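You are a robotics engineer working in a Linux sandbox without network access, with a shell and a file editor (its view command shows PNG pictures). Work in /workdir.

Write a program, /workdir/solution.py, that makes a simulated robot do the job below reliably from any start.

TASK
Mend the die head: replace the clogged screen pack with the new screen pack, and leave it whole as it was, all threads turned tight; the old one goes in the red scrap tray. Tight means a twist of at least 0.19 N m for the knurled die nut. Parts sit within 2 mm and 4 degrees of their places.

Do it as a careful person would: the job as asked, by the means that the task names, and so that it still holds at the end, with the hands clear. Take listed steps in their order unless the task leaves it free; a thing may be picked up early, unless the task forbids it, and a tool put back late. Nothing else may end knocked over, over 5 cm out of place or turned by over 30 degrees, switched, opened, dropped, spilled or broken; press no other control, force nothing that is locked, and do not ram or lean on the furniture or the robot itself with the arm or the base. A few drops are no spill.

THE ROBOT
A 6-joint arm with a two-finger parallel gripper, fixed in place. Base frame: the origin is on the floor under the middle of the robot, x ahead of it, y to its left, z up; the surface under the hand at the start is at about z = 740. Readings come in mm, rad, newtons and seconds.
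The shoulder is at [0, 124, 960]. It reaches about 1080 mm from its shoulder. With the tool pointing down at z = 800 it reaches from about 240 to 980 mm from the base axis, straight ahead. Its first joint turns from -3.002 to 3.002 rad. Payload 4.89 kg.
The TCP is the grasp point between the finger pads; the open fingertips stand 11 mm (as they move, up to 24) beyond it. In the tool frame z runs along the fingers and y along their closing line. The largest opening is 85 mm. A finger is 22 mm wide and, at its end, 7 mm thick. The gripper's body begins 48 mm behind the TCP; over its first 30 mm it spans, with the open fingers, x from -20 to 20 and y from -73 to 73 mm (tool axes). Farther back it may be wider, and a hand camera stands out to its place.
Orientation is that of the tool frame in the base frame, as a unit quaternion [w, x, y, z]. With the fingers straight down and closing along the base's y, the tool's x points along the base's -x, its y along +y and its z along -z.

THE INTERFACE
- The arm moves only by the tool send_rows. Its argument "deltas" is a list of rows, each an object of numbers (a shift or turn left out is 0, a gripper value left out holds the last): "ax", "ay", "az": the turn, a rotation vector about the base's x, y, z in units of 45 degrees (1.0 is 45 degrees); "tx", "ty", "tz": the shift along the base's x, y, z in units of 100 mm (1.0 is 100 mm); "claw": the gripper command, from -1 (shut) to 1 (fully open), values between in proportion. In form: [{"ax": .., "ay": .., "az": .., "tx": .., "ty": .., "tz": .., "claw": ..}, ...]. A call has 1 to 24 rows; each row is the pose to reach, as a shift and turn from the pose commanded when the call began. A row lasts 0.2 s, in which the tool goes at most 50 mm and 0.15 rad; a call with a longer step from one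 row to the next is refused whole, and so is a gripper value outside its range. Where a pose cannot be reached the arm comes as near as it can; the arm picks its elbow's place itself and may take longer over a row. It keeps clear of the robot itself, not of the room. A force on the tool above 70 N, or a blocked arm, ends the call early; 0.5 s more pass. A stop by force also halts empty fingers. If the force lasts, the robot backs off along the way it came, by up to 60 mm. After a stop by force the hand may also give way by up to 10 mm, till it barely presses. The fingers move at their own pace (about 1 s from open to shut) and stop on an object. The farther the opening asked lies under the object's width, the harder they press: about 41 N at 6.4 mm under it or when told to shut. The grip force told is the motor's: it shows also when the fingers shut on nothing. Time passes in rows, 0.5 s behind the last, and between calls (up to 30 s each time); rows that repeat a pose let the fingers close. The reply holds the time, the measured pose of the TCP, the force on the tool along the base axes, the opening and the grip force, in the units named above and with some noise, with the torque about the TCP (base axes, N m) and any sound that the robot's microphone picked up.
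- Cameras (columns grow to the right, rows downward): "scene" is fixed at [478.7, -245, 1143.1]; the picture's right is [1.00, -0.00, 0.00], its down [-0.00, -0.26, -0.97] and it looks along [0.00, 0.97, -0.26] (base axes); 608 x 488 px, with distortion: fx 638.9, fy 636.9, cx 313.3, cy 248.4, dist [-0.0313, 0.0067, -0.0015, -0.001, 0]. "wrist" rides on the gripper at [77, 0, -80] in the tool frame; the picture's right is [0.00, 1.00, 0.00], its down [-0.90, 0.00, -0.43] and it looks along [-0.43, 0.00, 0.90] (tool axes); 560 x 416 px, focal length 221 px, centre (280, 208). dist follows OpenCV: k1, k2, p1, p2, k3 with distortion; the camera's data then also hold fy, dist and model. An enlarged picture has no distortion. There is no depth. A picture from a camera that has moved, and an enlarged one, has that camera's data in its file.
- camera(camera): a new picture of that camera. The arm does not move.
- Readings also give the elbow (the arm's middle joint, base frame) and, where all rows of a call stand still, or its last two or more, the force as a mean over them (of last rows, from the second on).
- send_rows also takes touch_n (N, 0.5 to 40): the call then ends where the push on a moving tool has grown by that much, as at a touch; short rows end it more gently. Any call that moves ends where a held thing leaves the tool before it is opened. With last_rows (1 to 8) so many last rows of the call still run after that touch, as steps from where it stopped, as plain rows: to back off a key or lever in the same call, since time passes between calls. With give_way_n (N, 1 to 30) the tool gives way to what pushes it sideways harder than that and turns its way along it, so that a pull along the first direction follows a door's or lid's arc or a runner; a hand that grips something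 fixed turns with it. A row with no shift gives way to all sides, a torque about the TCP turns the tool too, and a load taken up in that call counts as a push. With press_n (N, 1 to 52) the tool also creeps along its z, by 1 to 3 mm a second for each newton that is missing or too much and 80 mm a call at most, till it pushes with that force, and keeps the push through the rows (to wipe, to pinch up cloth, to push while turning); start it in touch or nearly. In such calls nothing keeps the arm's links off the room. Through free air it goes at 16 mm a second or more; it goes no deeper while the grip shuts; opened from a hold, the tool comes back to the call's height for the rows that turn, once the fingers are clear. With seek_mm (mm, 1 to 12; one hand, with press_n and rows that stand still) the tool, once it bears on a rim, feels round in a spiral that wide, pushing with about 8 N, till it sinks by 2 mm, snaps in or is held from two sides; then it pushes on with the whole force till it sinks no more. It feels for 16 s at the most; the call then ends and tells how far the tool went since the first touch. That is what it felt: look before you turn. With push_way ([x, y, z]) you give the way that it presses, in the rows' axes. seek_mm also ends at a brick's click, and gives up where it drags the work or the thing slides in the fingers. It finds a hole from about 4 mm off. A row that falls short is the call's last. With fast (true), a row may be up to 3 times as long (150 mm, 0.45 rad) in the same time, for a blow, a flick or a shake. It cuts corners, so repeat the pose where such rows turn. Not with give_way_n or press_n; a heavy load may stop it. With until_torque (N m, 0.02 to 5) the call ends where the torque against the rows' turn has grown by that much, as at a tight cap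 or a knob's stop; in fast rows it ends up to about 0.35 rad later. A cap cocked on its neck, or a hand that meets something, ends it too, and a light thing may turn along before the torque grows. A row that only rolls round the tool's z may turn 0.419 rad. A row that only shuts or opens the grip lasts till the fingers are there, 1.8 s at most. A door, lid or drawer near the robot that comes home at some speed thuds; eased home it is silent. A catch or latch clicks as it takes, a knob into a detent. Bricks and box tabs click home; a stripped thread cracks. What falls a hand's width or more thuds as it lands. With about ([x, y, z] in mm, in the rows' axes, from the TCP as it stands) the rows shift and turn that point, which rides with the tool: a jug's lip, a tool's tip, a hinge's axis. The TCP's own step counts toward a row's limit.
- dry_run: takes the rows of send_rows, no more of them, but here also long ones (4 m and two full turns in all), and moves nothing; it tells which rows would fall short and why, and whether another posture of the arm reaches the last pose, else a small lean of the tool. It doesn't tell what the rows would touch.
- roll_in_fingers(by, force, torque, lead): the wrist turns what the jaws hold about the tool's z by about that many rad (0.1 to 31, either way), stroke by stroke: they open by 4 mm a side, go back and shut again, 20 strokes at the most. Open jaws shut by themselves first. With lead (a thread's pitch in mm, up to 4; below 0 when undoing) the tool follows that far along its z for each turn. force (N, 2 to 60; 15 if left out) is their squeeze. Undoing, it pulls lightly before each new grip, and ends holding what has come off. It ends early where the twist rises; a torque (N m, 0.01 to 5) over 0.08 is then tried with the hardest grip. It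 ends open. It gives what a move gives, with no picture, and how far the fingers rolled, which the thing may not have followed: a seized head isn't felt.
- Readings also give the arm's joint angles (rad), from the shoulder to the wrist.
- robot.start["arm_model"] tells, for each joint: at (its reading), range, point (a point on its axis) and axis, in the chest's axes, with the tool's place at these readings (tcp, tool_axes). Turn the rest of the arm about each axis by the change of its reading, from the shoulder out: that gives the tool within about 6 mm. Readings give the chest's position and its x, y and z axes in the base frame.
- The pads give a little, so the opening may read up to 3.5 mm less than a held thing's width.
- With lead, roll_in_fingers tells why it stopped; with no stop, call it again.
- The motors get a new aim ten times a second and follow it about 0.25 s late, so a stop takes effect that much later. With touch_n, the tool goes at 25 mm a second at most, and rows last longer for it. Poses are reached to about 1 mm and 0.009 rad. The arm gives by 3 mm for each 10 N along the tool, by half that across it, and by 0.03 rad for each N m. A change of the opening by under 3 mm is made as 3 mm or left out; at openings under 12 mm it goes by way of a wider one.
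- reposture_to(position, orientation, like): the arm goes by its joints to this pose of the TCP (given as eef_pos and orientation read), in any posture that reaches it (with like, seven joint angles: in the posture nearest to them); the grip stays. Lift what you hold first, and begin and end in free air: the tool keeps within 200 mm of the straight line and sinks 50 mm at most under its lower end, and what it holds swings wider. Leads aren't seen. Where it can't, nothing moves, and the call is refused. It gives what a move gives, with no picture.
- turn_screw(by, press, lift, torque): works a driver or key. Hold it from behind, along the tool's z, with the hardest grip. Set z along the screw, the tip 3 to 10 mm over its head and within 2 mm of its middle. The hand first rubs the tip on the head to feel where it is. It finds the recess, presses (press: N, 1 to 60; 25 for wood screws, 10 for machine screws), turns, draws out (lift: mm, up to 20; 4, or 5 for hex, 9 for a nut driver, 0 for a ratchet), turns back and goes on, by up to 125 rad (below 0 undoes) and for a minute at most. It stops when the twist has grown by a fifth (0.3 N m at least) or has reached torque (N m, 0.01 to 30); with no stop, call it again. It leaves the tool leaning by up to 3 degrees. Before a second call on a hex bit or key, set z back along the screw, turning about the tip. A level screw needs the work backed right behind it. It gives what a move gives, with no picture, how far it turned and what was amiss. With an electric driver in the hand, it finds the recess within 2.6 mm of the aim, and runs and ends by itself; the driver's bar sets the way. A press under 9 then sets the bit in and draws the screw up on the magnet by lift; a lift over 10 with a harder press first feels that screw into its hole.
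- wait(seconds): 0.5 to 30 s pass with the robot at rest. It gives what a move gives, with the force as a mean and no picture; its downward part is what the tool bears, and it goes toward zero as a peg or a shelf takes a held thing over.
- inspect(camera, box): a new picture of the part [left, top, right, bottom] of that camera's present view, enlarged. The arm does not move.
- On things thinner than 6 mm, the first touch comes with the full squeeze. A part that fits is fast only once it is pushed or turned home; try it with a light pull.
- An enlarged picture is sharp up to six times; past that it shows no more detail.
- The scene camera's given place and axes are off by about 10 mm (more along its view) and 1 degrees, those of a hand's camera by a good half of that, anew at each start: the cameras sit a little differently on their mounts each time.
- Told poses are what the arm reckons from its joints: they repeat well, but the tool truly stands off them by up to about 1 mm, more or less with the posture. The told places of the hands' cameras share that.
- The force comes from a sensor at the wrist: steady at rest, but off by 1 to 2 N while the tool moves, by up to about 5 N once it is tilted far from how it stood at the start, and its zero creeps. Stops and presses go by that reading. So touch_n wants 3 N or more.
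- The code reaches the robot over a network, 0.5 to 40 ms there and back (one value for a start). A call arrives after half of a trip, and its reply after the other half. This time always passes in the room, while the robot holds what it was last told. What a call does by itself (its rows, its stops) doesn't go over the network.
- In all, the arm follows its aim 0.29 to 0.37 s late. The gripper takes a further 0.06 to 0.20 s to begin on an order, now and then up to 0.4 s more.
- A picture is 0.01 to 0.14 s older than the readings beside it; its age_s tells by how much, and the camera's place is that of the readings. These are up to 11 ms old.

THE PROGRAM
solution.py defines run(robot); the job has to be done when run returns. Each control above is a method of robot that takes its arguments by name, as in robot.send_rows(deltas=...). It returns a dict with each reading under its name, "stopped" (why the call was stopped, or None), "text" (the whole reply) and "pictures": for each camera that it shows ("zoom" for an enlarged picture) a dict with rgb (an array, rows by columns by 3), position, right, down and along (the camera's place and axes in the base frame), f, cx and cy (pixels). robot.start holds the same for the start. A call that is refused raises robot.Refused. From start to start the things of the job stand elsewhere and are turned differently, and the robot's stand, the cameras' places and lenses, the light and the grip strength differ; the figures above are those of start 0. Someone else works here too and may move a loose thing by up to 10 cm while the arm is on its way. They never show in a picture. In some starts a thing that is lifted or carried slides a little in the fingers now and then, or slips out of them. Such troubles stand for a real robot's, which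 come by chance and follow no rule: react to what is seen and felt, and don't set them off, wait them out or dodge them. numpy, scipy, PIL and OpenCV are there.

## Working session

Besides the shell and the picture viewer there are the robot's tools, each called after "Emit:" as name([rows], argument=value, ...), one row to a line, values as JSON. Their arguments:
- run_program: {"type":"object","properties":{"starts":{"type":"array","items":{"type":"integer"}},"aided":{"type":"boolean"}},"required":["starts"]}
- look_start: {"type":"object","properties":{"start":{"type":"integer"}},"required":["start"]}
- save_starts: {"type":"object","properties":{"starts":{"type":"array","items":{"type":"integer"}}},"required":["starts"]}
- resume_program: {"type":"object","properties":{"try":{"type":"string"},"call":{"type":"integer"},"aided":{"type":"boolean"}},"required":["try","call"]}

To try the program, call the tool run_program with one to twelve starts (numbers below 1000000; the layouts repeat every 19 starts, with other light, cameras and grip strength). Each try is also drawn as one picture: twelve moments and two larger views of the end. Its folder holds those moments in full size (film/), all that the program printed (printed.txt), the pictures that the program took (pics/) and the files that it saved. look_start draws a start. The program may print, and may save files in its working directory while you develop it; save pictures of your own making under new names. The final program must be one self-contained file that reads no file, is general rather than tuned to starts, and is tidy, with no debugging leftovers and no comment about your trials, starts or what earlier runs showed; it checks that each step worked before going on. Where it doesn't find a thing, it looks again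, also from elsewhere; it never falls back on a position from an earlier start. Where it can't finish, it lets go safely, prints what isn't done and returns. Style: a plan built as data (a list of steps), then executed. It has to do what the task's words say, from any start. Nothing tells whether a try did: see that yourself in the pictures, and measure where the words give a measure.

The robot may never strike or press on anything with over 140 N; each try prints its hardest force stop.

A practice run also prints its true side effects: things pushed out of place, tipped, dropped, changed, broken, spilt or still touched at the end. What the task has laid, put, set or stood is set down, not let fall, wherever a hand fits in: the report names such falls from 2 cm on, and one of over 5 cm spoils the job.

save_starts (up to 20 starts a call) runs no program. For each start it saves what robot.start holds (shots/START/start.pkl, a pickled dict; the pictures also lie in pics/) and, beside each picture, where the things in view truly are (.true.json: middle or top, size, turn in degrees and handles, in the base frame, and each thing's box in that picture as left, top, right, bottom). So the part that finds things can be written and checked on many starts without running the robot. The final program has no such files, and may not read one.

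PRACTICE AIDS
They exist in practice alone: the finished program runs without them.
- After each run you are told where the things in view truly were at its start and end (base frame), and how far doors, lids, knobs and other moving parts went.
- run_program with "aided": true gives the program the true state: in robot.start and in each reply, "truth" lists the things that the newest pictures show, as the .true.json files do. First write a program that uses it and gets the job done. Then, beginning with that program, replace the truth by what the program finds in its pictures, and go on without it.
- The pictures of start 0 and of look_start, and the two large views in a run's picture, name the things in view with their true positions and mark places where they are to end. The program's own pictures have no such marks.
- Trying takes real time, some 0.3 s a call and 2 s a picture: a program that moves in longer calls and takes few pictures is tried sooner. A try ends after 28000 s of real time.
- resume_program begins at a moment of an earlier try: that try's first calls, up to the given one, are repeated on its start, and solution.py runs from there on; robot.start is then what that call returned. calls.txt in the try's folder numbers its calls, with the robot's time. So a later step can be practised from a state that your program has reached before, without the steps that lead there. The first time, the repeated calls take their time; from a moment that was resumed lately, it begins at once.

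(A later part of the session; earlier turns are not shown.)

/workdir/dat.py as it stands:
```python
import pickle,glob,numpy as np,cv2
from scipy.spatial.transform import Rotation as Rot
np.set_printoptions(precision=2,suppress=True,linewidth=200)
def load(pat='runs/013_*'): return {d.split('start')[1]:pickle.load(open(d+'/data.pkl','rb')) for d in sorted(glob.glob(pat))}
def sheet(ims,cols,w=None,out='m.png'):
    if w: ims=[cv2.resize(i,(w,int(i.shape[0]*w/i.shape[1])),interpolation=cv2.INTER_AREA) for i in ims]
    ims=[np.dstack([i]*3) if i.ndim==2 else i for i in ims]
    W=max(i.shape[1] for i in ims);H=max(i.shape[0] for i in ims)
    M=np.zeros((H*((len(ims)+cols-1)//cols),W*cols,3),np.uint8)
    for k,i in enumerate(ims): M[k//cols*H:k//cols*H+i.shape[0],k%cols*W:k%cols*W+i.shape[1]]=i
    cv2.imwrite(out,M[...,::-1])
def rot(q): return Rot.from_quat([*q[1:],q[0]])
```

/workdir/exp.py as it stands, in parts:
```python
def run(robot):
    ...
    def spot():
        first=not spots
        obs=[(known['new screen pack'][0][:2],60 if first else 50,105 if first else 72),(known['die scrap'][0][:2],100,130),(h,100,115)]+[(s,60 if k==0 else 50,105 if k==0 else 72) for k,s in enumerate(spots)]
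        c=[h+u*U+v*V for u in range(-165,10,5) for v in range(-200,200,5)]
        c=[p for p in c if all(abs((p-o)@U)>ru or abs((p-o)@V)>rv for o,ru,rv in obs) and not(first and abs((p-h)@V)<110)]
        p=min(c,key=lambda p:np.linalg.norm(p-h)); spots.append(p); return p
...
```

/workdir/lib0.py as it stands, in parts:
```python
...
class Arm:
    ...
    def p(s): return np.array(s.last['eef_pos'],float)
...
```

View /workdir/m.png

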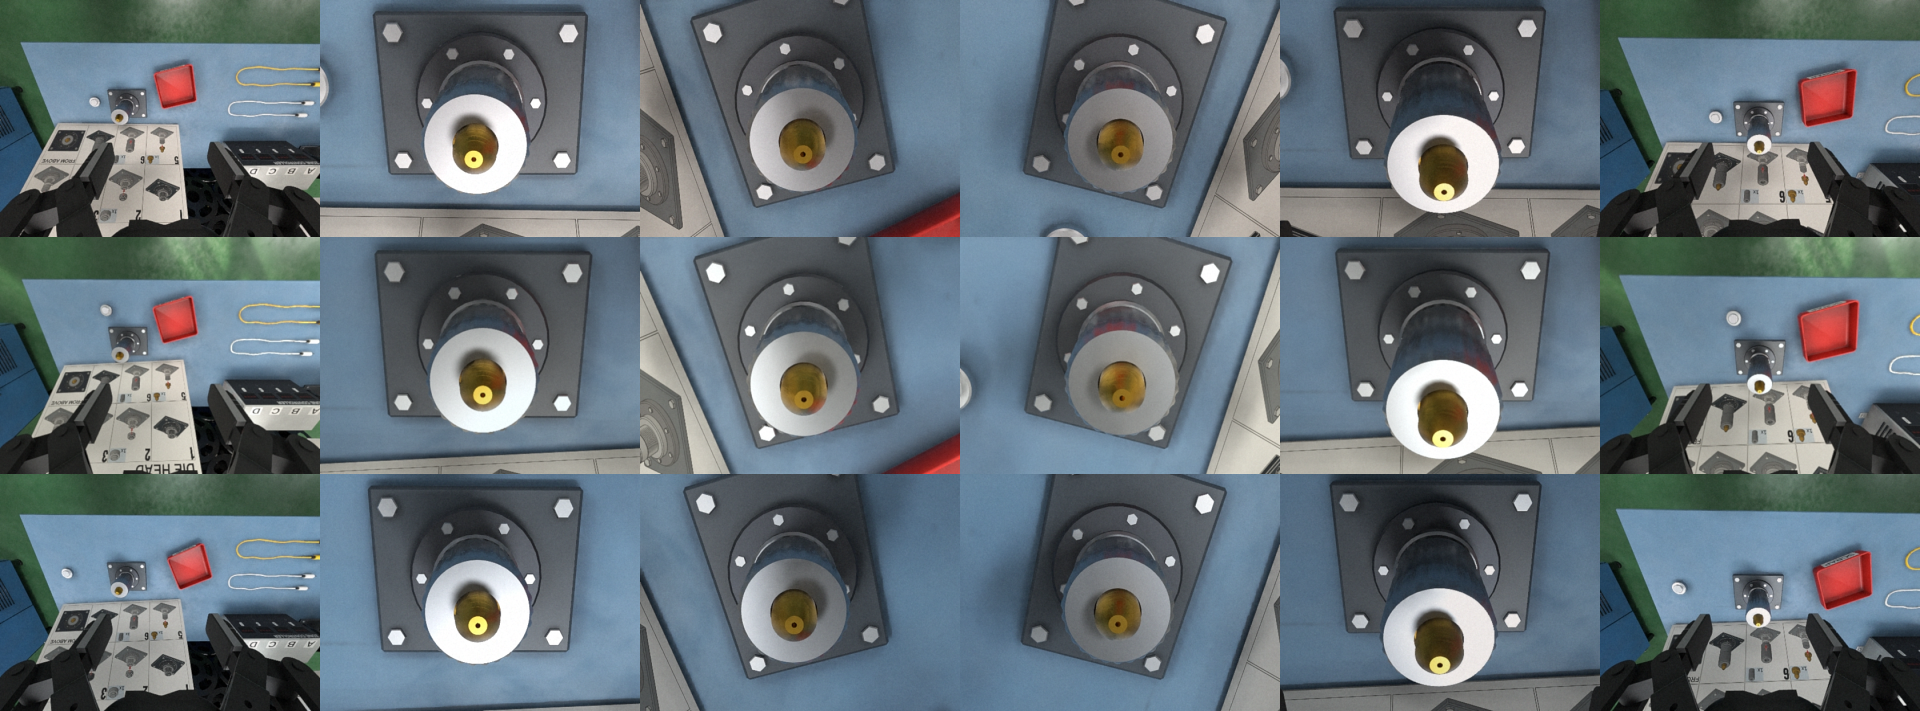

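```bash
cd /workdir; cat > geo.py <<'E'
from dat import *
from scipy.optimize import least_squares
from scipy import ndimage as ndi
class Cam:
    def __init__(s,pic,m=np.zeros(6)):
        A=np.array([pic['right'],pic['down'],pic['along']]).T
        s.A=Rot.from_matrix(A).as_matrix()@Rot.from_rotvec(m[3:]).as_matrix(); s.c=pic['position']+A@m[:3]
        s.f=pic['f'];s.pp=np.array([pic['cx'],pic['cy']]);s.rgb=pic['rgb']
    def px(s,P):
        d=(np.asarray(P)-s.c)@s.A
        return s.pp+s.f*d[...,:2]/d[...,2:]
    def hit(s,uv,z):
        d=np.concatenate([(np.asarray(uv)-s.pp)/s.f,np.ones(np.shape(uv)[:-1]+(1,))],-1)@s.A.T
        return s.c+d*((z-s.c[2])/d[...,2:])
U=np.array([1,1,0])/2**.5; V=np.array([-1,1,0])/2**.5
def feats(e):
    c=Cam(e['pic']);h=np.array([*e['truth']['brass die']['centre'][:2],0.])
    g=c.rgb.astype(np.float32).min(2)
    out={}
    k=int(c.f/230*16)|1
    th=g-cv2.morphologyEx(cv2.GaussianBlur(g,(0,0),1),cv2.MORPH_OPEN,cv2.getStructuringElement(cv2.MORPH_ELLIPSE,(k,k)))
    lab,n=ndi.label(th>35)
    for i in range(1,n+1):
        ys,xs=np.nonzero(lab==i)
        if len(ys)<60 or ys.min()==0 or xs.min()==0:continue
        pk=np.percentile(th[ys,xs],80); m=th[ys,xs]>pk*.5;ys=ys[m];xs=xs[m]
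        P=c.hit(np.c_[xs,ys].astype(float),750);q=P.mean(0)-h
        rad=np.sqrt(P.var(0).sum()*2)
        if 3.2<rad<5.5 and 42<np.hypot(*q[:2])<72 and abs(q@U)>22 and abs(q@V)>25: out[(int(np.sign(q@U)),int(np.sign(q@V)))]=np.array([xs.mean(),ys.mean()])
    r=c.rgb.astype(np.float32);gold=ndi.binary_fill_holes(ndi.binary_opening((r[...,0]-r[...,2]>0.4*r[...,0])&(r[...,1]>0.5*r[...,0])&(r[...,0]>40),iterations=2))
    R=cv2.GaussianBlur(r[...,0],(0,0),1);s=c.f/(c.c[2]-866)
    bh=cv2.morphologyEx(R,cv2.MORPH_BLACKHAT,cv2.getStructuringElement(cv2.MORPH_ELLIPSE,(int(s*4)|1,)*2))*ndi.binary_erosion(gold,iterations=3)
    y,x=np.unravel_index(bh.argmax(),bh.shape);lab,n=ndi.label(bh>bh.max()/2)
    out['tip']=np.array(ndi.center_of_mass(lab==lab[y,x]))[::-1]
    return out
if __name__=='__main__':
    D=load();M={}
    for k,d in D.items():
        E=[e for e in d if e['tag']=='cal'];F=[feats(e) for e in E]
        h0=np.array(E[0]['truth']['brass die']['centre'][:2])
        def res(x):
            o=[]
            for e,f in zip(E,F):
                c=Cam(e['pic'],x[:6]);h=np.array([x[6],x[7],0]);a=x[8]
                u=np.array([np.cos(a),np.sin(a),0]);v=np.array([-u[1],u[0],0])
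                for key,uv in f.items():
                    P=h+[0,0,866] if key=='tip' else h+key[0]*x[9]*u+key[1]*x[10]*v+[0,0,x[11]]
                    o.append(c.px(P)-uv-x[12])
            return np.r_[np.concatenate(o),x[12]*100]
        s=least_squares(res,np.r_[np.zeros(6),h0,np.pi/4,35,45,750,0],loss='soft_l1',x_scale=[1]*3+[.01]*3+[1,1,.01,1,1,1,1])
        x=s.x;print(k,[len(f) for f in F],'t',x[:3],'r',np.degrees(x[3:6]),'h',x[6:8]-h0,np.degrees(x[8:9]),x[9:12],'rms',np.std(s.fun).round(2))
E
python3 geo.py
```

```text
1009 [4, 4, 4, 5] t [-2.15  2.72  2.24] r [0.21 0.78 0.09] h [-0.13  0.5 ] [45.06] [ 36.93  48.87 752.73] rms 3.11
1010 [4, 4, 4, 4] t [  3.35   2.95 -12.4 ] r [-0.06  0.39 -0.21] h [ 0.36 -0.51] [45.41] [ 36.96  48.87 753.07] rms 3.16
1011 [4, 4, 3, 5] t [-3.7   2.6   7.31] r [-0.04  0.18  0.01] h [-0.62  0.99] [45.13] [ 36.9   48.76 752.61] rms 3.22
1012 [5, 4, 4, 5] t [-2.48  4.61 -1.8 ] r [ 0.57 -0.69  0.51] h [-0.68  0.51] [44.55] [ 36.93  48.89 752.52] rms 0.34
1013 [5, 3, 3, 5] t [-0.34 -1.42  5.18] r [-0.14  0.28 -0.63] h [-0.65  0.37] [45.35] [ 36.86  48.72 753.68] rms 3.07
1014 [5, 3, 3, 5] t [ 0.1  -1.55  6.16] r [-0.18 -0.29 -0.59] h [-0.21  0.73] [45.32] [ 37.22  49.26 751.91] rms 9.89
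1015 [4, 3, 4, 5] t [ 2.42 -2.45 -0.11] r [-0.33  0.41  0.58] h [0.17 0.99] [44.9] [ 37.12  49.08 752.69] rms 0.19
1016 [5, 4, 4, 5] t [-0.71  1.92  5.23] r [-0.11 -0.42 -0.41] h [0.12 1.19] [45.01] [ 37.13  49.12 752.13] rms 3.55
1017 [4, 4, 4, 5] t [-0.65  4.26  2.17] r [-0.17  0.9  -0.06] h [1.17 0.91] [45.14] [ 37.02  48.95 753.68] rms 2.88
1018 [5, 4, 4, 5] t [ 1.32  2.51 11.17] r [0.5  0.14 0.08] h [-1.07 -0.2 ] [44.92] [ 36.95  48.89 752.46] rms 2.94
1019 [5, 4, 2, 4] t [-9.37 -0.79  9.72] r [-0.07  0.3  -0.5 ] h [1.55 0.85] [45.97] [ 36.99  48.82 752.7 ] rms 3.1
1020 [4, 4, 3, 5] t [ -6.8    6.36 -16.76] r [-0.56  0.   -0.82] h [ 0.05 -0.33] [45.84] [ 37.01  48.97 753.51] rms 4.64
```

```bash
cd /workdir; mkdir -p src; cat > src/a_camera.py <<'E'
"""Replace the screen pack of the die head. Lengths in mm, forces in N, base frame."""
from dataclasses import dataclass

import cv2
import numpy as np
from scipy import ndimage
from scipy.optimize import least_squares
from scipy.spatial.transform import Rotation

TABLE_Z = 740.0
UP = np.array([0.0, 0.0, 1.0])


def unit(v):
    return v / np.linalg.norm(v, axis=-1, keepdims=True)


def heading(angle):
    return np.array([np.cos(angle), np.sin(angle), 0.0])


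def at_height(point, z):
    return np.array([point[0], point[1], z], float)


def gap(a, b):
    """Horizontal distance between two points."""
    return float(np.hypot(a[0] - b[0], a[1] - b[1]))


# ------------------------------------------------------------------- pictures

class View:
    """A picture with its camera; `mount` corrects the told place (shift, turn)."""

    def __init__(self, picture, mount=np.zeros(6)):
        axes = np.array([picture["right"], picture["down"], picture["along"]]).T
        self.picture = picture
        self.rgb = picture.get("rgb")
        self.axes = (Rotation.from_matrix(axes) * Rotation.from_rotvec(mount[3:])).as_matrix()
        self.origin = picture["position"] + axes @ mount[:3]
        self.f = picture["f"]
        self.centre = np.array([picture["cx"], picture["cy"]])

    def project(self, points):
        local = (points - self.origin) @ self.axes
        return self.centre + self.f * local[..., :2] / np.maximum(local[..., 2:], 1.0)

    def on_plane(self, pixel, z):
        ray = self.axes @ np.append((pixel - self.centre) / self.f, 1.0)
        return self.origin + ray * (z - self.origin[2]) / ray[2]

    def sample(self, points, image=None):
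        """Values of the picture at a 2-D array of world points; 0 outside it."""
        pixels = self.project(points).astype(np.float32)
        image = self.rgb if image is None else image
        return cv2.remap(image.astype(np.float32), pixels, None, cv2.INTER_LINEAR)


class Grid:
    """A level square raster round a point."""

    def __init__(self, centre, half, cell):
        self.cell = cell
        ticks = np.arange(-half, half + cell / 2, cell)
        x, y = np.meshgrid(centre[0] + ticks, centre[1] + ticks, indexing="ij")
        self.points = np.dstack([x, y, np.full_like(x, centre[2])])

    def index(self, points):
        steps = (points[..., :2] - self.points[0, 0, :2]) / self.cell
        steps = np.clip(np.rint(steps).astype(int), 0, len(self.points) - 1)
        return steps[..., 0], steps[..., 1]

    def ring_mean(self, image, inner, outer):
        n = int(np.ceil(outer / self.cell))
        radius = np.hypot(*np.mgrid[-n:n + 1, -n:n + 1]) * self.cell
        ring = ((radius >= inner) & (radius <= outer)).astype(np.float32)
        return cv2.filter2D(image.astype(np.float32), -1, ring / ring.sum())

    def blob_centre(self, image, seed, level):
        """Middle and area of the patch above `level` that holds the seed cell."""
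        labels, _ = ndimage.label(image > level)
        patch = labels == labels[seed]
        return self.points[patch].mean(0), patch.sum() * self.cell ** 2


def peak(image):
    return np.unravel_index(np.argmax(image), image.shape)


def is_red(rgb):
    r, g, b = np.moveaxis(rgb.astype(np.float32), -1, 0)
    return (r > 50) & (r > 1.45 * g) & (r > 1.4 * b) & (g < b + 0.17 * r)


def is_brass(rgb):
    r, g, b = np.moveaxis(rgb.astype(np.float32), -1, 0)
    return (r > 35) & (b < 0.62 * r) & (g > 0.6 * r) & (g > b + 0.2 * r) & (g < 1.15 * r)

E
cat > src/b_head.py <<'E'

# --------------------------------------------------------------- the die head

BOLTS = np.array([[37, 49], [37, -49], [-37, -49], [-37, 49]], float)
BOLT_Z = TABLE_Z + 12.5
DIE_TIP_Z = TABLE_Z + 126.0


def bolt_places(centre, angle):
    depth, side = heading(angle), heading(angle + np.pi / 2)
    return at_height(centre, BOLT_Z) + BOLTS[:, :1] * depth + BOLTS[:, 1:] * side


def bolt_contrast(view, grid):
    """How much each cell looks like a bright bolt head on a dark plate."""
    grey = view.sample(grid.points).min(-1)
    spot, ring = grid.ring_mean(grey, 0, 3.5), grid.ring_mean(grey, 6, 8.5)
    seen = grid.ring_mean(grey > 0, 0, 7) > 0.98
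    return grey, np.clip((spot - ring) / (spot + ring + 20), 0, 0.3) * seen


def match_bolts(contrast, grid, angles):
    """Score and angle of the best bolt pattern centred on every cell."""
    scores = []
    for angle in angles:
        shifts = bolt_places(np.zeros(3), angle)[:, :2] / grid.cell
        scores.append(sum(ndimage.shift(contrast, -np.rint(s), order=0) for s in shifts))
    return np.max(scores, 0), np.asarray(angles)[np.argmax(scores, 0)]


def head_marks(view, centre, angle):
    """Pixels of the plate's bolts (keys 0 to 3) and of the die's bore (key 4)."""
    grid = Grid(at_height(centre, BOLT_Z), 90, 0.5)
    _, contrast = bolt_contrast(view, grid)
    score, angles = match_bolts(contrast, grid, angle + np.radians(np.arange(-6, 7, 1.5)))
    near = np.linalg.norm(grid.points[..., :2] - centre[:2], axis=-1) < 25
    best = peak(score * near)
    marks = {}
    for key, place in enumerate(bolt_places(grid.points[best], angles[best])):
        patch = Grid(place, 12, 0.2)
        grey, contrast = bolt_contrast(view, patch)
        seed = patch.index(place)
        if contrast[seed] > 0.08:
            level = (grey[seed] + np.percentile(grey[grey > 0], 35)) / 2
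            middle, area = patch.blob_centre(grey, seed, level)
            if 35 < area < 80 and gap(middle, place) < 2.5:
                marks[key] = view.project(middle)
    patch = Grid(at_height(grid.points[best], DIE_TIP_Z), 14, 0.1)
    rgb = view.sample(patch.points)
    red = ndimage.gaussian_filter(rgb[..., 0], 2)
    ring = patch.ring_mean(red, 1.9, 2.9)
    depth = (1 - patch.ring_mean(red, 0, 0.8) / (ring + 5)) * (patch.ring_mean(is_brass(rgb), 1.9, 2.9) > 0.6)
    seed = peak(depth)
    if depth[seed] > 0.3:
        middle, area = patch.blob_centre(-red, seed, -(red[seed] + ring[seed]) / 2)
        if area < 9:
            marks[4] = view.project(middle)
    return marks


def calibrate(pictures, centre, angle):
    """Fit the hand camera's mount and the head's place to several pictures.

    Returns the mount, the head's axis, its angle and whether the fit is sound.
    """
    marks = [head_marks(View(p), centre, angle) for p in pictures]

    def misfit(x):
        places = np.vstack([bolt_places(x[6:8], x[8]), at_height(x[6:8], DIE_TIP_Z)])
        errors = [x[:3] / 30, x[3:6] / 0.05]
        for picture, found in zip(pictures, marks):
            pixels = View(picture, x[:6]).project(places)
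            errors += [pixels[key] - pixel for key, pixel in found.items()]
        return np.concatenate(errors)

    fit = least_squares(misfit, np.r_[np.zeros(6), centre[:2], angle], loss="cauchy", f_scale=1.0,
                        x_scale=[1, 1, 1, 0.01, 0.01, 0.01, 1, 1, 0.01])
    agreeing = np.sum(np.hypot(*fit.fun[6:].reshape(-1, 2).T) < 1.5)
    sound = agreeing >= 13 and sum(4 in found for found in marks) >= 2
    return fit.x[:6], at_height(fit.x[6:8], TABLE_Z), fit.x[8], sound

E
cat > t1.py <<'E'
from dat import *
import time
exec(open('src/a_camera.py').read()+open('src/b_head.py').read())
D=load();M={}
for k,d in D.items():
    P=[e['pic'] for e in d if e['tag']=='cal'];h=np.array(d[1]['truth']['brass die']['centre'])
    t=time.time();m,c,a,ok=calibrate(P,h+[4,-5,0],np.pi/4+.04);t=time.time()-t
    mk=[head_marks(View(p,m),c,a) for p in P]
    pl=np.vstack([bolt_places(c,a),at_height(c,866)])
    r=np.array([View(p,m).project(pl[j])-v for p,f in zip(P,mk) for j,v in f.items()])
    print(k,[''.join(map(str,f)) for f in mk],m[:3],np.degrees(m[3:]),(c-h)[:2],round(np.degrees(a),2),ok,r.std().round(2),abs(r).max().round(2),round(t,1))
    M[k]=(m,c,a)
pickle.dump(M,open('cal.pkl','wb'))
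def crop(i): h,w=i.shape[:2]; return i[h//2-110:h//2+110,w//2-110:w//2+110]
ims=[]
for k in list(D)[:9]:
    E=D[k]; i=[j for j,e in enumerate(E) if e['tag']=='over3'][0]
    ims+=[crop(e['pic']['rgb']) for e in E[i:] if e['tag'].startswith('pre')][:4]
sheet(ims,12,160)
E
python3 t1.py
```

```text
1009 ['01234', '0134', '0124', '0123'] [-2.43  2.84  1.81] [0.22 0.79 0.31] [-0.13  0.52] 44.85 True 0.43 1.84 1.0
1010 ['01234', '4', '014', '01234'] [  2.57   3.08 -11.97] [-0.    0.63 -0.5 ] [ 0.43 -0.48] 45.81 False 16.53 70.01 1.0
1011 ['01234', '0134', '0124', '01234'] [-3.81  2.7   6.45] [-0.05  0.12  0.32] [-0.6   0.98] 44.87 True 0.35 0.93 0.9
1012 ['01234', '0134', '0124', '0123'] [-2.39  4.73 -2.13] [ 0.59 -0.64  0.25] [-0.67  0.55] 44.78 False 0.3 0.67 0.9
1013 ['01234', '0134', '0124', '0123'] [-0.83 -0.91  5.26] [ 0.02  0.35 -0.47] [-0.63  0.39] 45.22 False 0.53 1.67 0.9
1014 ['01234', '014', '014', '0123'] [-0.22 -1.66  6.94] [-0.2  -0.22 -0.6 ] [-0.16  0.74] 45.33 True 0.62 2.77 1.0
1015 ['01234', '134', '014', '01234'] [ 2.37 -2.21  0.68] [-0.22  0.42  0.57] [0.17 0.95] 44.92 True 0.2 0.54 1.1
1016 ['01234', '0134', '014', '0123'] [-0.64  1.77  5.51] [-0.13 -0.44 -0.43] [0.14 1.11] 45.08 False 0.29 0.82 1.1
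1017 ['01234', '034', '0124', '01234'] [-1.44  4.79  3.06] [0.02 1.04 0.03] [1.19 0.94] 45.07 True 0.63 2.57 1.0
1018 ['01234', '0134', '0124', '01234'] [ 1.06  2.52 10.54] [0.47 0.14 0.38] [-1.11 -0.17] 44.64 False 0.34 0.73 1.0
1019 ['01234', '0134', '0124', '0234'] [-9.19 -0.64  8.88] [-0.04  0.07  0.24] [1.52 0.82] 45.26 False 0.59 2.36 1.0
1020 ['01234', '014', '0124', '0123'] [ -6.25   6.39 -15.53] [-0.45 -0.28 -0.25] [ 0.04 -0.39] 45.24 False 0.45 1.15 1.0
```

View /workdir/m.png

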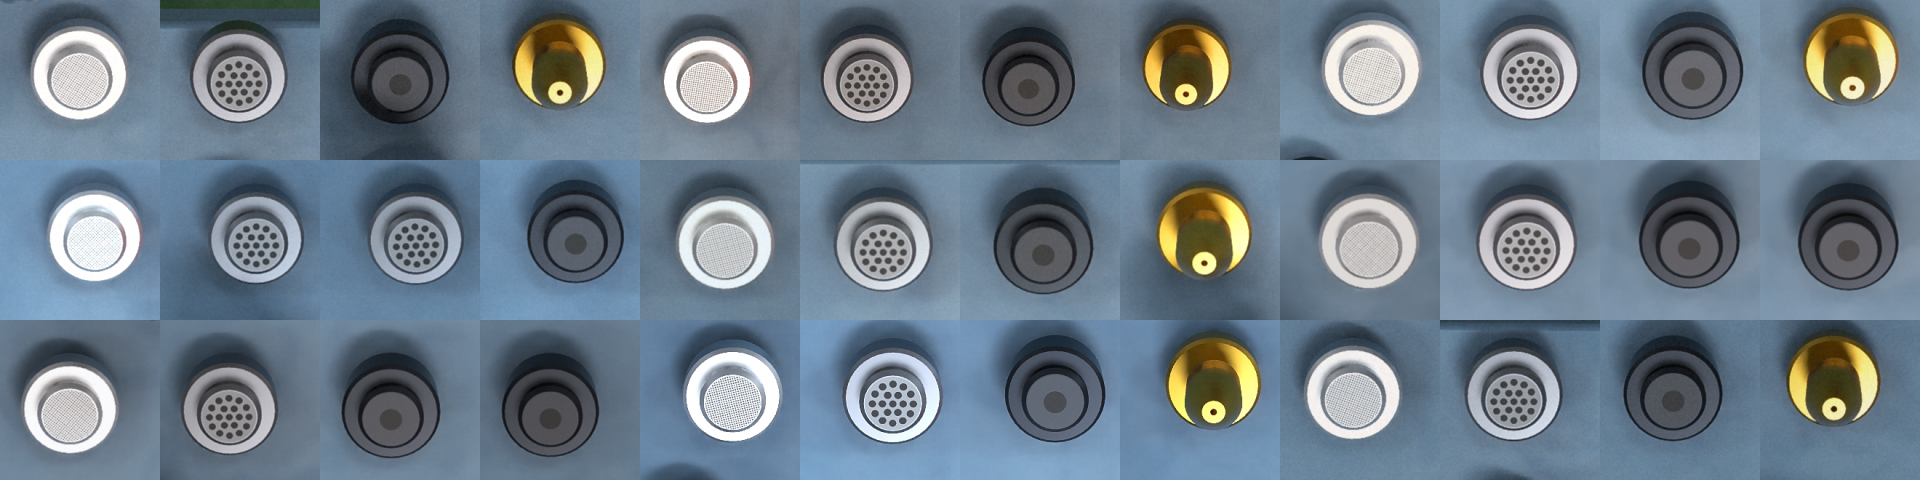

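```bash
cd /workdir; python3 - <<'E'
s=open('src/b_head.py').read()
old=s[s.index("def calibrate("):]
new='''def calibrate(pictures, centre, angle):
    """Fit the hand camera's mount and the head's place to several pictures.

    Returns the mount, the head's axis, its angle and whether the fit is sound.
    """
    def misfit(x, marks):
        places = np.vstack([bolt_places(x[6:8], x[8]), at_height(x[6:8], DIE_TIP_Z)])
        errors = [x[:3] / 20, x[3:6] / 0.03]
        for picture, found in zip(pictures, marks):
            pixels = View(picture, x[:6]).project(places)
            errors += [pixels[key] - pixel for key, pixel in found.items()]
        return np.concatenate(errors)

    x = np.r_[np.zeros(6), centre[:2], angle]
    for slack, loss in ((7.0, "soft_l1"), (4.0, "soft_l1"), (2.5, "cauchy")):
        marks = [head_marks(View(p, x[:6]), x[6:8], x[8], slack) for p in pictures]
        fit = least_squares(misfit, x, loss=loss, args=(marks,),
                            x_scale=[1, 1, 1, 0.01, 0.01, 0.01, 1, 1, 0.01])
        x = fit.x
    agreeing = np.sum(np.hypot(*fit.fun[6:].reshape(-1, 2).T) < 1.5)
    sound = agreeing >= 14 and sum(4 in found for found in marks) >= 2
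    return x[:6], at_height(x[6:8], TABLE_Z), x[8], sound

'''
s=s.replace(old,new).replace("def head_marks(view, centre, angle):","def head_marks(view, centre, angle, slack):")
s=s.replace("""        seed = patch.index(place)
""","""        seed = peak(contrast * (np.linalg.norm(patch.points - place, axis=-1) < slack))
""").replace("Grid(place, 12, 0.2)","Grid(place, 16, 0.2)").replace("if 35 < area < 80 and gap(middle, place) < 2.5:","if 35 < area < 80:")
s=s.replace("np.clip((spot - ring) / (spot + ring + 20), 0, 0.3) * seen","(spot - ring) / (spot + ring + 20) * seen").replace("    scores = []\n","    contrast = np.clip(contrast, 0, 0.3)\n    scores = []\n")
s=s.replace("(patch.ring_mean(is_brass(rgb), 1.9, 2.9) > 0.6)","(patch.ring_mean(is_brass(rgb), 1.9, 6) > 0.5)")
open('src/b_head.py','w').write(s)
s=open('t1.py').read().replace("c,a) for p in P]","c,a,2.5) for p in P]")
s=s[:s.index('def crop')]+'''
rr,zz=np.meshgrid(np.arange(0,26,.1),np.arange(42,-3,-.1))
out=[]
for name,z0 in (('brass die',830),('flow cone',814),('breaker plate',800),('clogged screen pack',788),('knurled die nut',810)):
    acc=0
    for k,d in D.items():
        m,c,a=M[k]
        for e in [e for e in d if e['tag']=='pre '+name][:1]+([e for e in d if e['tag'] in('cal','nutin')] if 'nut' in name else []):
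            dz=8*(e['tag'].startswith('pre') and 'nut' in name)
            v=View(e['pic'],m);L=cv2.GaussianBlur(np.log(v.rgb+20.).astype(np.float32),(0,0),.7)
            gx,gy=cv2.Sobel(L,-1,1,0),cv2.Sobel(L,-1,0,1)
            for ph in np.arange(0,6.28,.1):
                P=at_height(c,z0+dz)+rr[...,None]*heading(ph)+zz[...,None]*UP
                t=unit(v.project(P+.1*heading(ph+np.pi/2))-v.project(P))
                g=np.linalg.norm(v.sample(P,gx)*t[...,1:]-v.sample(P,gy)*t[...,:1],axis=-1)
                acc=acc+g/(g+.6)
    im=cv2.applyColorMap((255*(acc/acc[:,10:].max()).clip(0,1)**1.5).astype(np.uint8),cv2.COLORMAP_JET)[...,::-1]
    im=cv2.resize(np.ascontiguousarray(im),None,fx=1.45,fy=1.45)
    for r in range(0,26,5): cv2.line(im,(int(r*14.5),0),(int(r*14.5),999),(0,0,0))
    for z in range(0,42,5): cv2.line(im,(0,int((42-z)*14.5)),(999,int((42-z)*14.5)),(0,0,0))
    out.append(im)
    A=ndimage.gaussian_filter(acc,1);pk=np.argwhere((A==ndimage.maximum_filter(A,9))&(A>.55*A[:,10:].max()))
    print(name,[(round(float(rr[tuple(i)]),1),round(float(zz[tuple(i)]),1),round(float(A[tuple(i)]/A.max()),2)) for i in sorted(pk,key=lambda i:-A[tuple(i)])[:10]])
sheet(out,5)
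'''
open('t1.py','w').write(s)
E
python3 t1.py
```

```text
1009 ['01234', '0134', '0124', '01234'] [-2.47  2.93  1.78] [0.24 0.8  0.28] [-0.13  0.52] 44.88 True 0.42 1.82 3.2
1010 ['01234', '01234', '01234', '0123'] [  3.22   3.13 -12.53] [-0.01  0.31  0.23] [ 0.39 -0.5 ] 44.98 True 0.53 2.05 3.0
1011 ['01234', '0134', '0124', '01234'] [-3.76  2.67  6.38] [-0.06  0.11  0.31] [-0.62  1.  ] 44.83 True 0.33 0.76 2.9
1012 ['01234', '0134', '0124', '0123'] [-2.47  4.68 -2.23] [ 0.57 -0.63  0.26] [-0.68  0.51] 44.81 True 0.28 0.77 2.9
1013 ['01234', '0134', '014', '01234'] [-0.79 -1.01  5.14] [-0.01  0.29 -0.32] [-0.59  0.38] 45.09 True 0.53 1.96 3.1
1014 ['01234', '0134', '0124', '0123'] [-0.16 -1.71  6.91] [-0.21 -0.23 -0.58] [-0.18  0.75] 45.29 True 0.58 2.66 2.5
1015 ['01234', '134', '014', '01234'] [ 2.36 -2.21  0.66] [-0.23  0.43  0.57] [0.17 0.96] 44.93 True 0.19 0.52 2.8
1016 ['01234', '0134', '014', '0123'] [-0.62  1.83  5.48] [-0.12 -0.45 -0.42] [0.15 1.13] 45.05 True 0.26 0.69 3.0
1017 ['01234', '0134', '0124', '01234'] [-1.38  4.89  3.22] [0.04 1.02 0.07] [1.22 1.02] 45.05 True 0.67 2.68 3.3
1018 ['01234', '0134', '0124', '01234'] [ 1.21  2.6  10.69] [0.5  0.06 0.5 ] [-1.06 -0.2 ] 44.51 True 0.33 0.71 2.6
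1019 ['01234', '0134', '0124', '01234'] [-9.33 -0.37  9.25] [0.03 0.1  0.17] [1.64 0.78] 45.31 True 0.52 1.79 3.0
1020 ['01234', '0134', '0124', '0123'] [ -6.61   6.41 -16.14] [-0.48 -0.17 -0.37] [ 0.12 -0.38] 45.38 True 0.29 0.73 2.8
brass die [(0.8, 35.9, 1.0), (0.0, 34.6, 0.94), (0.0, 37.1, 0.93), (3.6, 35.8, 0.9), (0.0, 30.1, 0.8), (14.9, 11.1, 0.8), (15.8, 8.9, 0.77), (0.0, 41.0, 0.67), (2.3, 33.4, 0.61), (9.1, 11.2, 0.6)]
flow cone [(9.0, 20.8, 1.0), (15.0, 16.5, 0.98), (10.5, 19.3, 0.97), (14.8, 15.6, 0.97), (10.8, 17.3, 0.92), (16.0, 14.6, 0.89), (3.5, 21.1, 0.81), (0.0, 1.0, 0.71), (16.1, 1.3, 0.7), (10.3, 24.2, 0.66)]
breaker plate [(14.8, 14.0, 1.0), (1.1, 19.2, 0.99), (9.1, 19.0, 0.95), (9.3, 19.8, 0.93), (10.5, 17.4, 0.93), (10.8, 15.3, 0.9), (0.0, 17.0, 0.9), (0.0, 21.4, 0.9), (1.2, 4.5, 0.88), (15.8, 11.9, 0.84)]
clogged screen pack [(0.5, 17.2, 1.0), (0.0, 16.3, 0.91), (0.4, 6.1, 0.89), (15.9, 10.6, 0.88), (0.0, 30.3, 0.86), (9.0, 16.9, 0.85), (15.0, 12.6, 0.84), (10.5, 15.2, 0.78), (10.8, 13.0, 0.77), (16.2, 1.0, 0.72)]
knurled die nut [(21.5, 37.5, 1.0), (9.7, 37.4, 0.88)]
```

View /workdir/m.png

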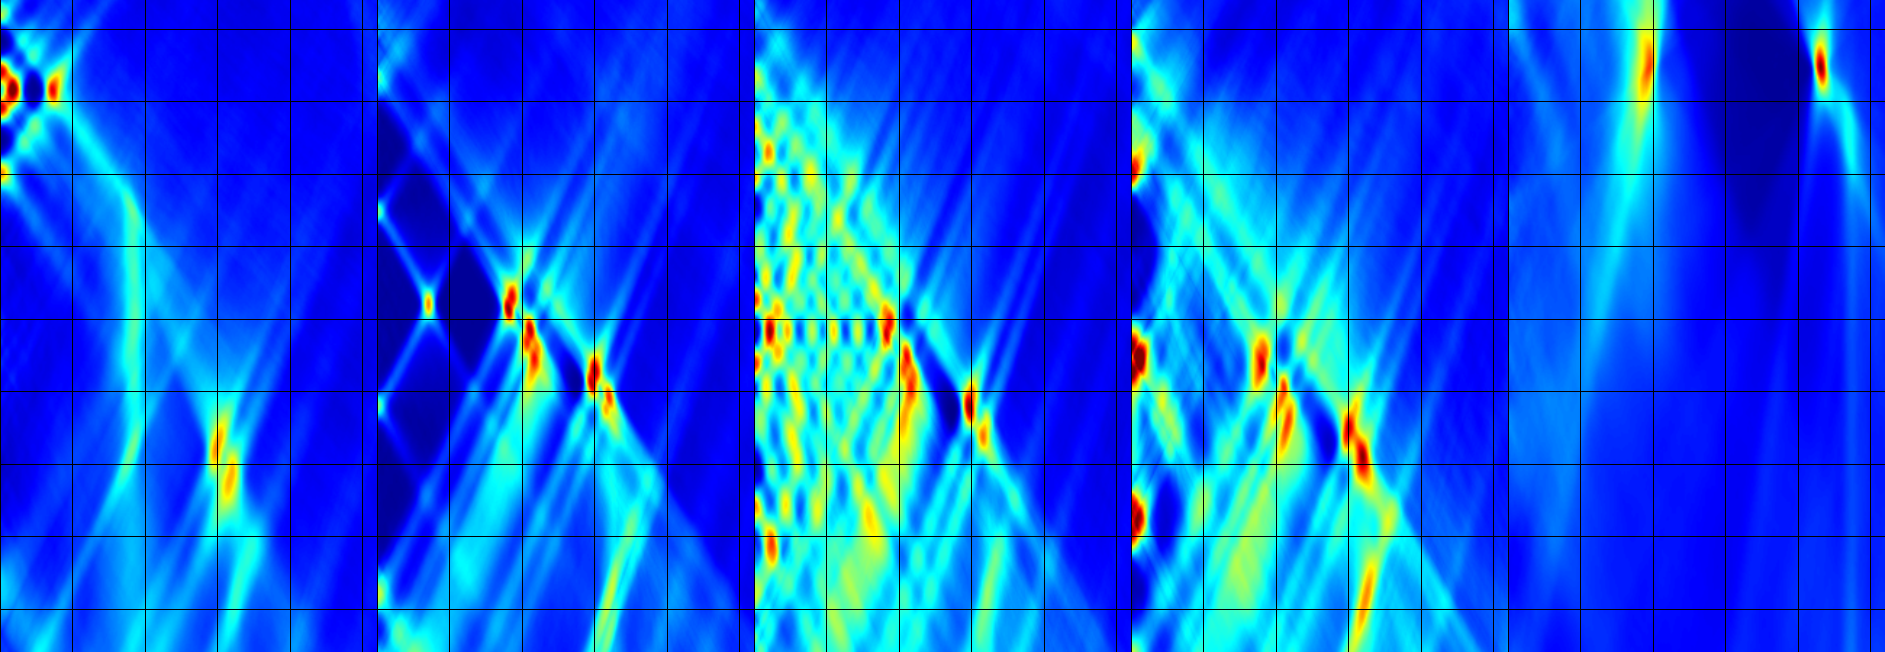

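```bash
cd /workdir; cat > src/c_parts.py <<'E'

# ------------------------------------------------------------------ the parts

class Part:
    """A turned part, given by the (radius, height) corners of its half section."""

    BEARINGS = np.linspace(0, 2 * np.pi, 36, endpoint=False) + np.pi / 36
    SLANTS = np.radians(np.arange(0, 181, 3))

    def __init__(self, name, section, body, seat_z, centre_z):
        self.name = name
        self.section = np.array(section, float)
        self.body = body            # height of the cylinder that the fingers take
        self.seat_z = seat_z        # height of its foot when it sits on the head
        self.centre_z = centre_z    # poses give this point of its axis
        self.radius, self.height = self.section.max(0)
        rims = self.section[self.section[:, 0] > 0]
        flanks = [(a + (b - a) * t, b - a) for a, b in zip(self.section, self.section[1:])
                  if b[1] - a[1] > 3 and a[0] > 0 for t in np.arange(1.5, b[1] - a[1], 2.5) / (b[1] - a[1])]
        points, tangents = [], []
        for r, z in rims:
            for phi in self.BEARINGS:
                points.append([r * np.cos(phi), r * np.sin(phi), z])
                tangents.append(np.array([-np.sin(phi), np.cos(phi), 0]) * r * 2 * np.pi / len(self.BEARINGS))
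        for (r, z), (dr, dz) in flanks:
            for side in (-1, 1):
                points.append([0, side * r, z])
                tangents.append(2.5 * np.array([0, side * dr / dz, 1]))
        self.points, self.tangents = np.array(points), np.array(tangents)
        self.visible = self._visibility()
        self.points[:, 2] -= centre_z

    def _visibility(self):
        """Which edge points show, for each angle between axis and line of sight."""
        solid = np.zeros((int(self.height * 10) + 20, int(self.radius * 20) + 40), np.uint8)
        middle = solid.shape[1] // 2
        for side in (-1, 1):
            cv2.fillPoly(solid, [np.rint(self.section * [10 * side, 10] + [middle, 10]).astype(np.int32)], 1)
        solid = cv2.erode(solid, np.ones((5, 5), np.uint8))[:, middle:]
        sight = np.c_[np.sin(self.SLANTS), 0 * self.SLANTS, np.cos(self.SLANTS)]
        steps = np.r_[0.7, np.arange(1.5, self.height + self.radius, 1.5)]
        rays = self.points[None, :, None] + sight[:, None, None] * steps[:, None]
        row = np.clip(rays[..., 2] * 10 + 10, 0, solid.shape[0] - 1).astype(int)
        column = np.clip(np.hypot(rays[..., 0], rays[..., 1]) * 10, 0, solid.shape[1] - 1).astype(int)
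        return ~solid[row, column].any(-1)

    def edges(self, centres, axes, eye):
        """Edge points, their tangents and visibility for many poses at once."""
        sight = unit(eye - centres)
        cosine = np.sum(sight * axes, -1, keepdims=True)
        front = unit(sight - cosine * axes + 1e-9)
        frames = np.stack([front, np.cross(axes, front), axes], 1)
        slant = np.rint(np.arccos(np.clip(cosine[:, 0], -1, 1)) / self.SLANTS[1]).astype(int)
        return centres[:, None] + self.points @ frames, self.tangents @ frames, self.visible[slant]

    def depth(self, tilt):
        """How far its lowest point lies under its centre, tilted by this angle."""
        r, z = self.section.T
        return np.max(np.multiply.outer(np.sin(tilt), r) - np.multiply.outer(np.cos(tilt), z - self.centre_z), -1)


def disc(name, body, seat):
    """A 32 mm disc with a socket underneath and a spigot on top."""
    section = [(0, 5.5), (11.5, 5.5), (11.5, 1), (12.5, 0), (15.5, 0), (16, 0.5), (16, body - 1.3), (14.8, body),
               (10.6, body), (10.6, body + 3.4), (9, body + 5), (0, body + 5)]
    return Part(name, section, body, TABLE_Z + seat, body / 2)


OLD_PACK = disc("clogged screen pack", 12, 48)
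NEW_PACK = disc("new screen pack", 12, 48)
BREAKER = disc("breaker plate", 14, 60)
CONE = disc("flow cone", 16, 74)
DIE = Part("brass die", [(0, 5.5), (11.5, 5.5), (11.5, 1), (12.5, 0), (15.5, 0), (16, 0.5), (16, 8.8), (14.8, 10),
                         (9, 10), (9, 28), (3.6, 36), (0, 36)], 10, TABLE_Z + 90, 5)
NUT = Part("die nut", [(9.8, 66), (17, 66), (17, 1.5), (18.5, 0), (22.5, 0), (22.5, 30), (23.2, 32), (23.2, 72),
                       (21.5, 74), (9.8, 74)], 74, TABLE_Z + 42, 54)


@dataclass
class Pose:
    centre: np.ndarray
    axis: np.ndarray
    score: float = 0.0

    @property
    def tilt(self):
        return float(np.arccos(np.clip(self.axis[2], -1, 1)))


class Edges:
    """Colour edges of a view at one blur, to score poses against."""

    def __init__(self, view, near, blur):
        self.view = view
        self.scale = view.f / ((near - view.origin) @ view.axes[:, 2])
        sigma = max(0.7, blur * self.scale)
        image = cv2.GaussianBlur(np.log(view.rgb.astype(np.float32) + 25), (0, 0), sigma)
        gx, gy = (cv2.Sobel(image, -1, *order) * sigma / 8 for order in ((1, 0), (0, 1)))
        self.tensor = np.dstack([(gx * gx).sum(-1), (gx * gy).sum(-1), (gy * gy).sum(-1)])

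    def score(self, part, centres, axes):
        """Length of outline that the picture bears out, in girths of the part."""
        points, tangents, visible = part.edges(centres, axes, self.view.origin)
        pixels = self.view.project(points)
        du, dv = np.moveaxis(self.view.project(points + 0.01 * tangents) - pixels, -1, 0) * 100
        xx, xy, yy = np.moveaxis(cv2.remap(self.tensor, pixels.astype(np.float32), None, cv2.INTER_LINEAR), -1, 0)
        square = du * du + dv * dv + 1e-9
        along = np.sqrt(np.maximum(xx * du * du + 2 * xy * du * dv + yy * dv * dv, 0) / square)
        across = np.sqrt(np.maximum(xx + yy - along ** 2, 0))
        response = (across - along) / (np.maximum(across, along) + 0.04)
        return np.sum(response * np.sqrt(square) * visible, -1) / (self.scale * 2 * np.pi * part.radius)


def fit_pose(part, views, poses_of, spread, blurs=(1.2, 0.7, 0.4, 0.25), count=250):
    """Best pose of a family. `poses_of` maps rows of parameters to centres and axes."""
    random = np.random.default_rng(0)
    spread = np.array(spread, float)
    trials = np.vstack([0 * spread, random.uniform(-1, 1, (4 * count, len(spread))) * spread])
    near = poses_of(trials[:1])[0][0]
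    width = np.minimum(spread, 6 * spread / spread[0]) / 3
    for blur in blurs:
        edges = [Edges(view, near, blur) for view in views]
        for _ in range(3):
            centres, axes = poses_of(trials)
            scores = np.mean([e.score(part, centres, axes) for e in edges], 0)
            order = np.argsort(-scores)[:count // 20]
            best = Pose(centres[order[0]], axes[order[0]], scores[order[0]])
            children = np.repeat(trials[order], 20, 0)
            trials = np.vstack([trials[order], children + random.normal(size=children.shape) * width])
            width *= 0.72
    return best


def standing_near(centre):
    """Family of upright poses at the height of `centre`: shifts in x and y."""
    return lambda p: (centre + np.c_[p, np.zeros(len(p))], np.tile(UP, (len(p), 1)))


def loose_near(centre, axis, frame=np.eye(3)):
    """Family of free poses: three shifts and three turns, in the axes of `frame`."""
    return lambda p: (centre + p[:, :3] @ frame.T, Rotation.from_rotvec(p[:, 3:] @ frame.T).apply(axis))

E
cat > lp.py <<'E'
from dat import *
import time,glob
for f in sorted(glob.glob('src/[a-d]_*.py')): exec(compile(open(f).read(),f,'exec'))
PARTS={'knurled die nut':NUT,**{p.name:p for p in(OLD_PACK,NEW_PACK,BREAKER,CONE,DIE)}}
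def draw(v,part,pose,txt='',im=None,col=(255,0,255)):
    im=v.rgb.copy() if im is None else im
    P,T,vis=part.edges(pose.centre[None],pose.axis[None],v.origin)
    for q in v.project(P[0][vis[0]]): cv2.circle(im,(int(q[0]*8),int(q[1]*8)),9,col,-1,cv2.LINE_AA,3)
    cv2.putText(im,txt,(5,25),0,.8,(0,255,0),2)
    return im
E
cat > t2.py <<'E'
from lp import *
D=load();M=pickle.load(open('cal.pkl','rb'));ims=[]
for k,d in D.items():
    m,c,a=M[k];row=[]
    for e in d:
        if not e['tag'].startswith('held'):continue
        part=PARTS[e['tag'][5:]];v=View(e['pic'],m);R=rot(e['q']).as_matrix()
        off=61 if part is NUT else 26.3
        c0=e['p']+R@[0,0,off-part.centre_z]
        t=time.time();p=fit_pose(part,[v],loose_near(c0,-R[:,2],R),[4,1,4,.02,.15,0]);t=time.time()-t
        dl=R.T@(p.centre-c0);ax=R.T@p.axis
        row.append('%5.1f%5.1f%5.1f%3.0f%3.0f|%.1f'%(*dl,*np.degrees(ax[:2]),p.score))
        if k in('1012','1015'): ims.append(draw(v,part,p,e['tag'][5:]))
    print(k,' '.join(row[:5]));print('    ',' '.join(row[5:]))
print(t);sheet(ims[:15],5,380)
E
python3 t2.py
```

```text
1009  -0.0  0.6  0.6 -0 -0|1.7  -1.4  0.7  0.1  1 -0|2.3   0.3  0.4 -0.1 -0  1|2.8  -0.6  0.4  0.8  0  1|2.9   0.9  0.3 -0.5 -1 -0|2.6
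      -1.2  0.4  2.0  1 -0|2.8  -1.3  0.2  2.6  1 -0|2.6   2.6 -0.6 -0.3 -7 -1|1.4  -0.1  0.1 -0.1 -1  1|2.3   0.1  0.3  0.8  1  0|1.7
1010  -0.0 -0.5  0.3 -0  1|1.7  -0.3 -0.4  0.1  0  0|2.3   0.5 -0.5 -0.4 -0  0|2.9  -0.1 -0.6  0.4  0  1|3.0   0.5 -0.5 -0.9 -1  1|2.8
      -0.9 -0.3  1.0  6  0|2.3  -0.3 -0.4  1.0  0  0|2.9   2.7 -0.7 -2.5 -3  0|2.1   0.2 -0.4 -0.7 -0  0|2.3  -3.1 -0.5  3.1 -3  0|1.4
1011  -0.6  0.5  0.4 -0  0|1.7  -0.7  0.5 -0.5  1 -0|2.2   1.1  0.3 -1.1 -0 -2|2.5   0.4  0.3  0.3 -0  1|2.8  -1.0  0.5 -0.2 -0  0|3.0
      -0.7  0.9  1.8  2 -0|2.7  -1.1  0.5  2.2  6 -0|2.3   1.3  0.1  1.2  5 -1|2.2   0.5  0.8  0.8 -0 -0|2.3   1.0  0.5  1.2  0  0|1.8
1012  -3.4  0.3  6.4 -4 -0|1.1   0.1  0.3  0.9  0  1|2.2   0.7 -0.0  0.8  1 -1|2.3  -0.0  0.5  0.1 -0 -2|2.8   1.1  0.1 -1.3 -1  1|2.8
      -0.6  0.1 -2.1 -0  1|3.0   0.7  0.3 -0.0 -1  0|3.2   3.6 -1.0 -4.7 -3 -1|1.6   0.1 -0.1  0.6 -0  1|2.3  -0.9  0.0  0.5  0  0|1.6
1013   0.2  0.8  1.1  0  0|1.4   1.7  0.6 -2.0  4 -0|1.7   0.7  0.4 -0.5  7 -1|2.0  -0.6  0.7  1.0  7  1|2.3  -0.1  1.0  0.1 -0  0|2.9
      -1.5  0.5  1.4  7 -1|2.3  -1.7  0.7  2.4  0 -0|2.7   1.4 -0.6 -0.2 -2 -1|1.3  -0.6  0.7 -0.6  1 -0|2.2  -0.8  1.1  0.9  0  0|1.7
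1014  -1.0  0.6  1.1  1 -0|1.8  -0.6  0.9 -0.1  1 -0|2.3   0.6  1.2 -0.9 -1 -1|2.8  -0.6  0.8  1.4  7 -1|2.3  -0.4  0.6  0.1  0  0|2.8
      -1.4  0.8  2.1  2  2|2.7  -1.8  1.0  2.0  8  0|2.4   1.9 -0.2 -0.3  3 -2|1.8   0.2  1.0 -1.0  1 -1|2.2   1.0  0.8  0.6  0  0|1.7
1015  -0.4  0.6  0.5 -1  1|1.6  -0.8  0.2  0.0  1  0|2.3   0.4  0.5 -0.1 -0 -1|3.0  -0.5  0.4  0.3  7 -0|2.2  -0.5  0.4  0.6  0  0|2.8
      -1.9  0.4  1.6  7  0|2.3  -2.3  0.2  2.7  7 -0|2.3   2.4 -0.4 -2.4  0 -2|1.5  -0.4 -0.2  0.4 -0  0|2.2  -1.3  0.4  1.7 -0  0|1.5
1016  -1.2  0.4 -0.2  0  0|1.7  -0.3  0.6 -1.0  1  0|2.2   0.2  0.2 -1.5  1 -2|2.1  -1.4  1.0  1.8  1  0|2.7  -0.6  0.4  0.7 -0 -0|3.0
      -1.9  0.4  1.7  2  1|2.7  -1.2  0.5  0.7 -0  0|3.0  -0.5 -0.1  1.5  5 -0|1.7  -0.7  0.4 -0.2  0  0|2.3  -1.2  0.5  1.2 -0  0|1.7
1017  -1.2 -0.8  0.5  1  0|1.6  -1.6 -0.9 -0.5  1 -0|2.3  -1.4 -0.6 -1.4 -0 -1|2.9  -2.4 -0.7  0.9  0 -0|2.8  -1.2 -0.8 -0.9  0  1|2.6
      -2.9 -0.6  2.2  2 -1|2.7  -1.6 -0.6  2.3  0 -0|2.7   2.9 -1.1 -4.6 -4  0|1.9  -1.4 -0.7 -0.3  1  0|2.2  -2.3 -0.6  1.2  0 -0|1.7
1018  -0.1 -0.5  2.3 -0  1|1.6
     
1019  -1.3 -0.3  1.4 -0  1|1.7  -2.1 -0.7  0.2  0  1|2.2  -1.2 -0.4  0.1  0  1|3.0  -2.4 -0.7  0.7  1  2|2.8  -2.2 -0.4  1.0  7  0|2.3
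      -1.7 -0.4  1.4  7  0|2.3  -1.0 -0.4  0.4 -1  1|3.0   1.2 -0.7 -0.5 -2 -1|2.3   5.2 -0.7 -5.8  6 -0|1.4  -1.5 -0.5  1.0  0  1|1.8
1020  -1.2 -0.0  1.6 -4  1|1.4  -0.0  0.1  0.3 -0 -0|2.4  -2.3 -0.1  2.3 -5  2|2.0   1.2  0.1 -0.7 -1  0|3.1  -0.4  0.3  0.7 -0  0|2.8
      -1.1  0.6  2.8  1  0|2.6   0.2 -0.3  0.9 -0  1|3.0   4.1 -0.7 -2.8 -4 -1|1.9  -0.0 -0.1  0.4 -0  1|2.4  -0.3  0.2  0.6 -0 -0|1.9
0.4103548526763916
```

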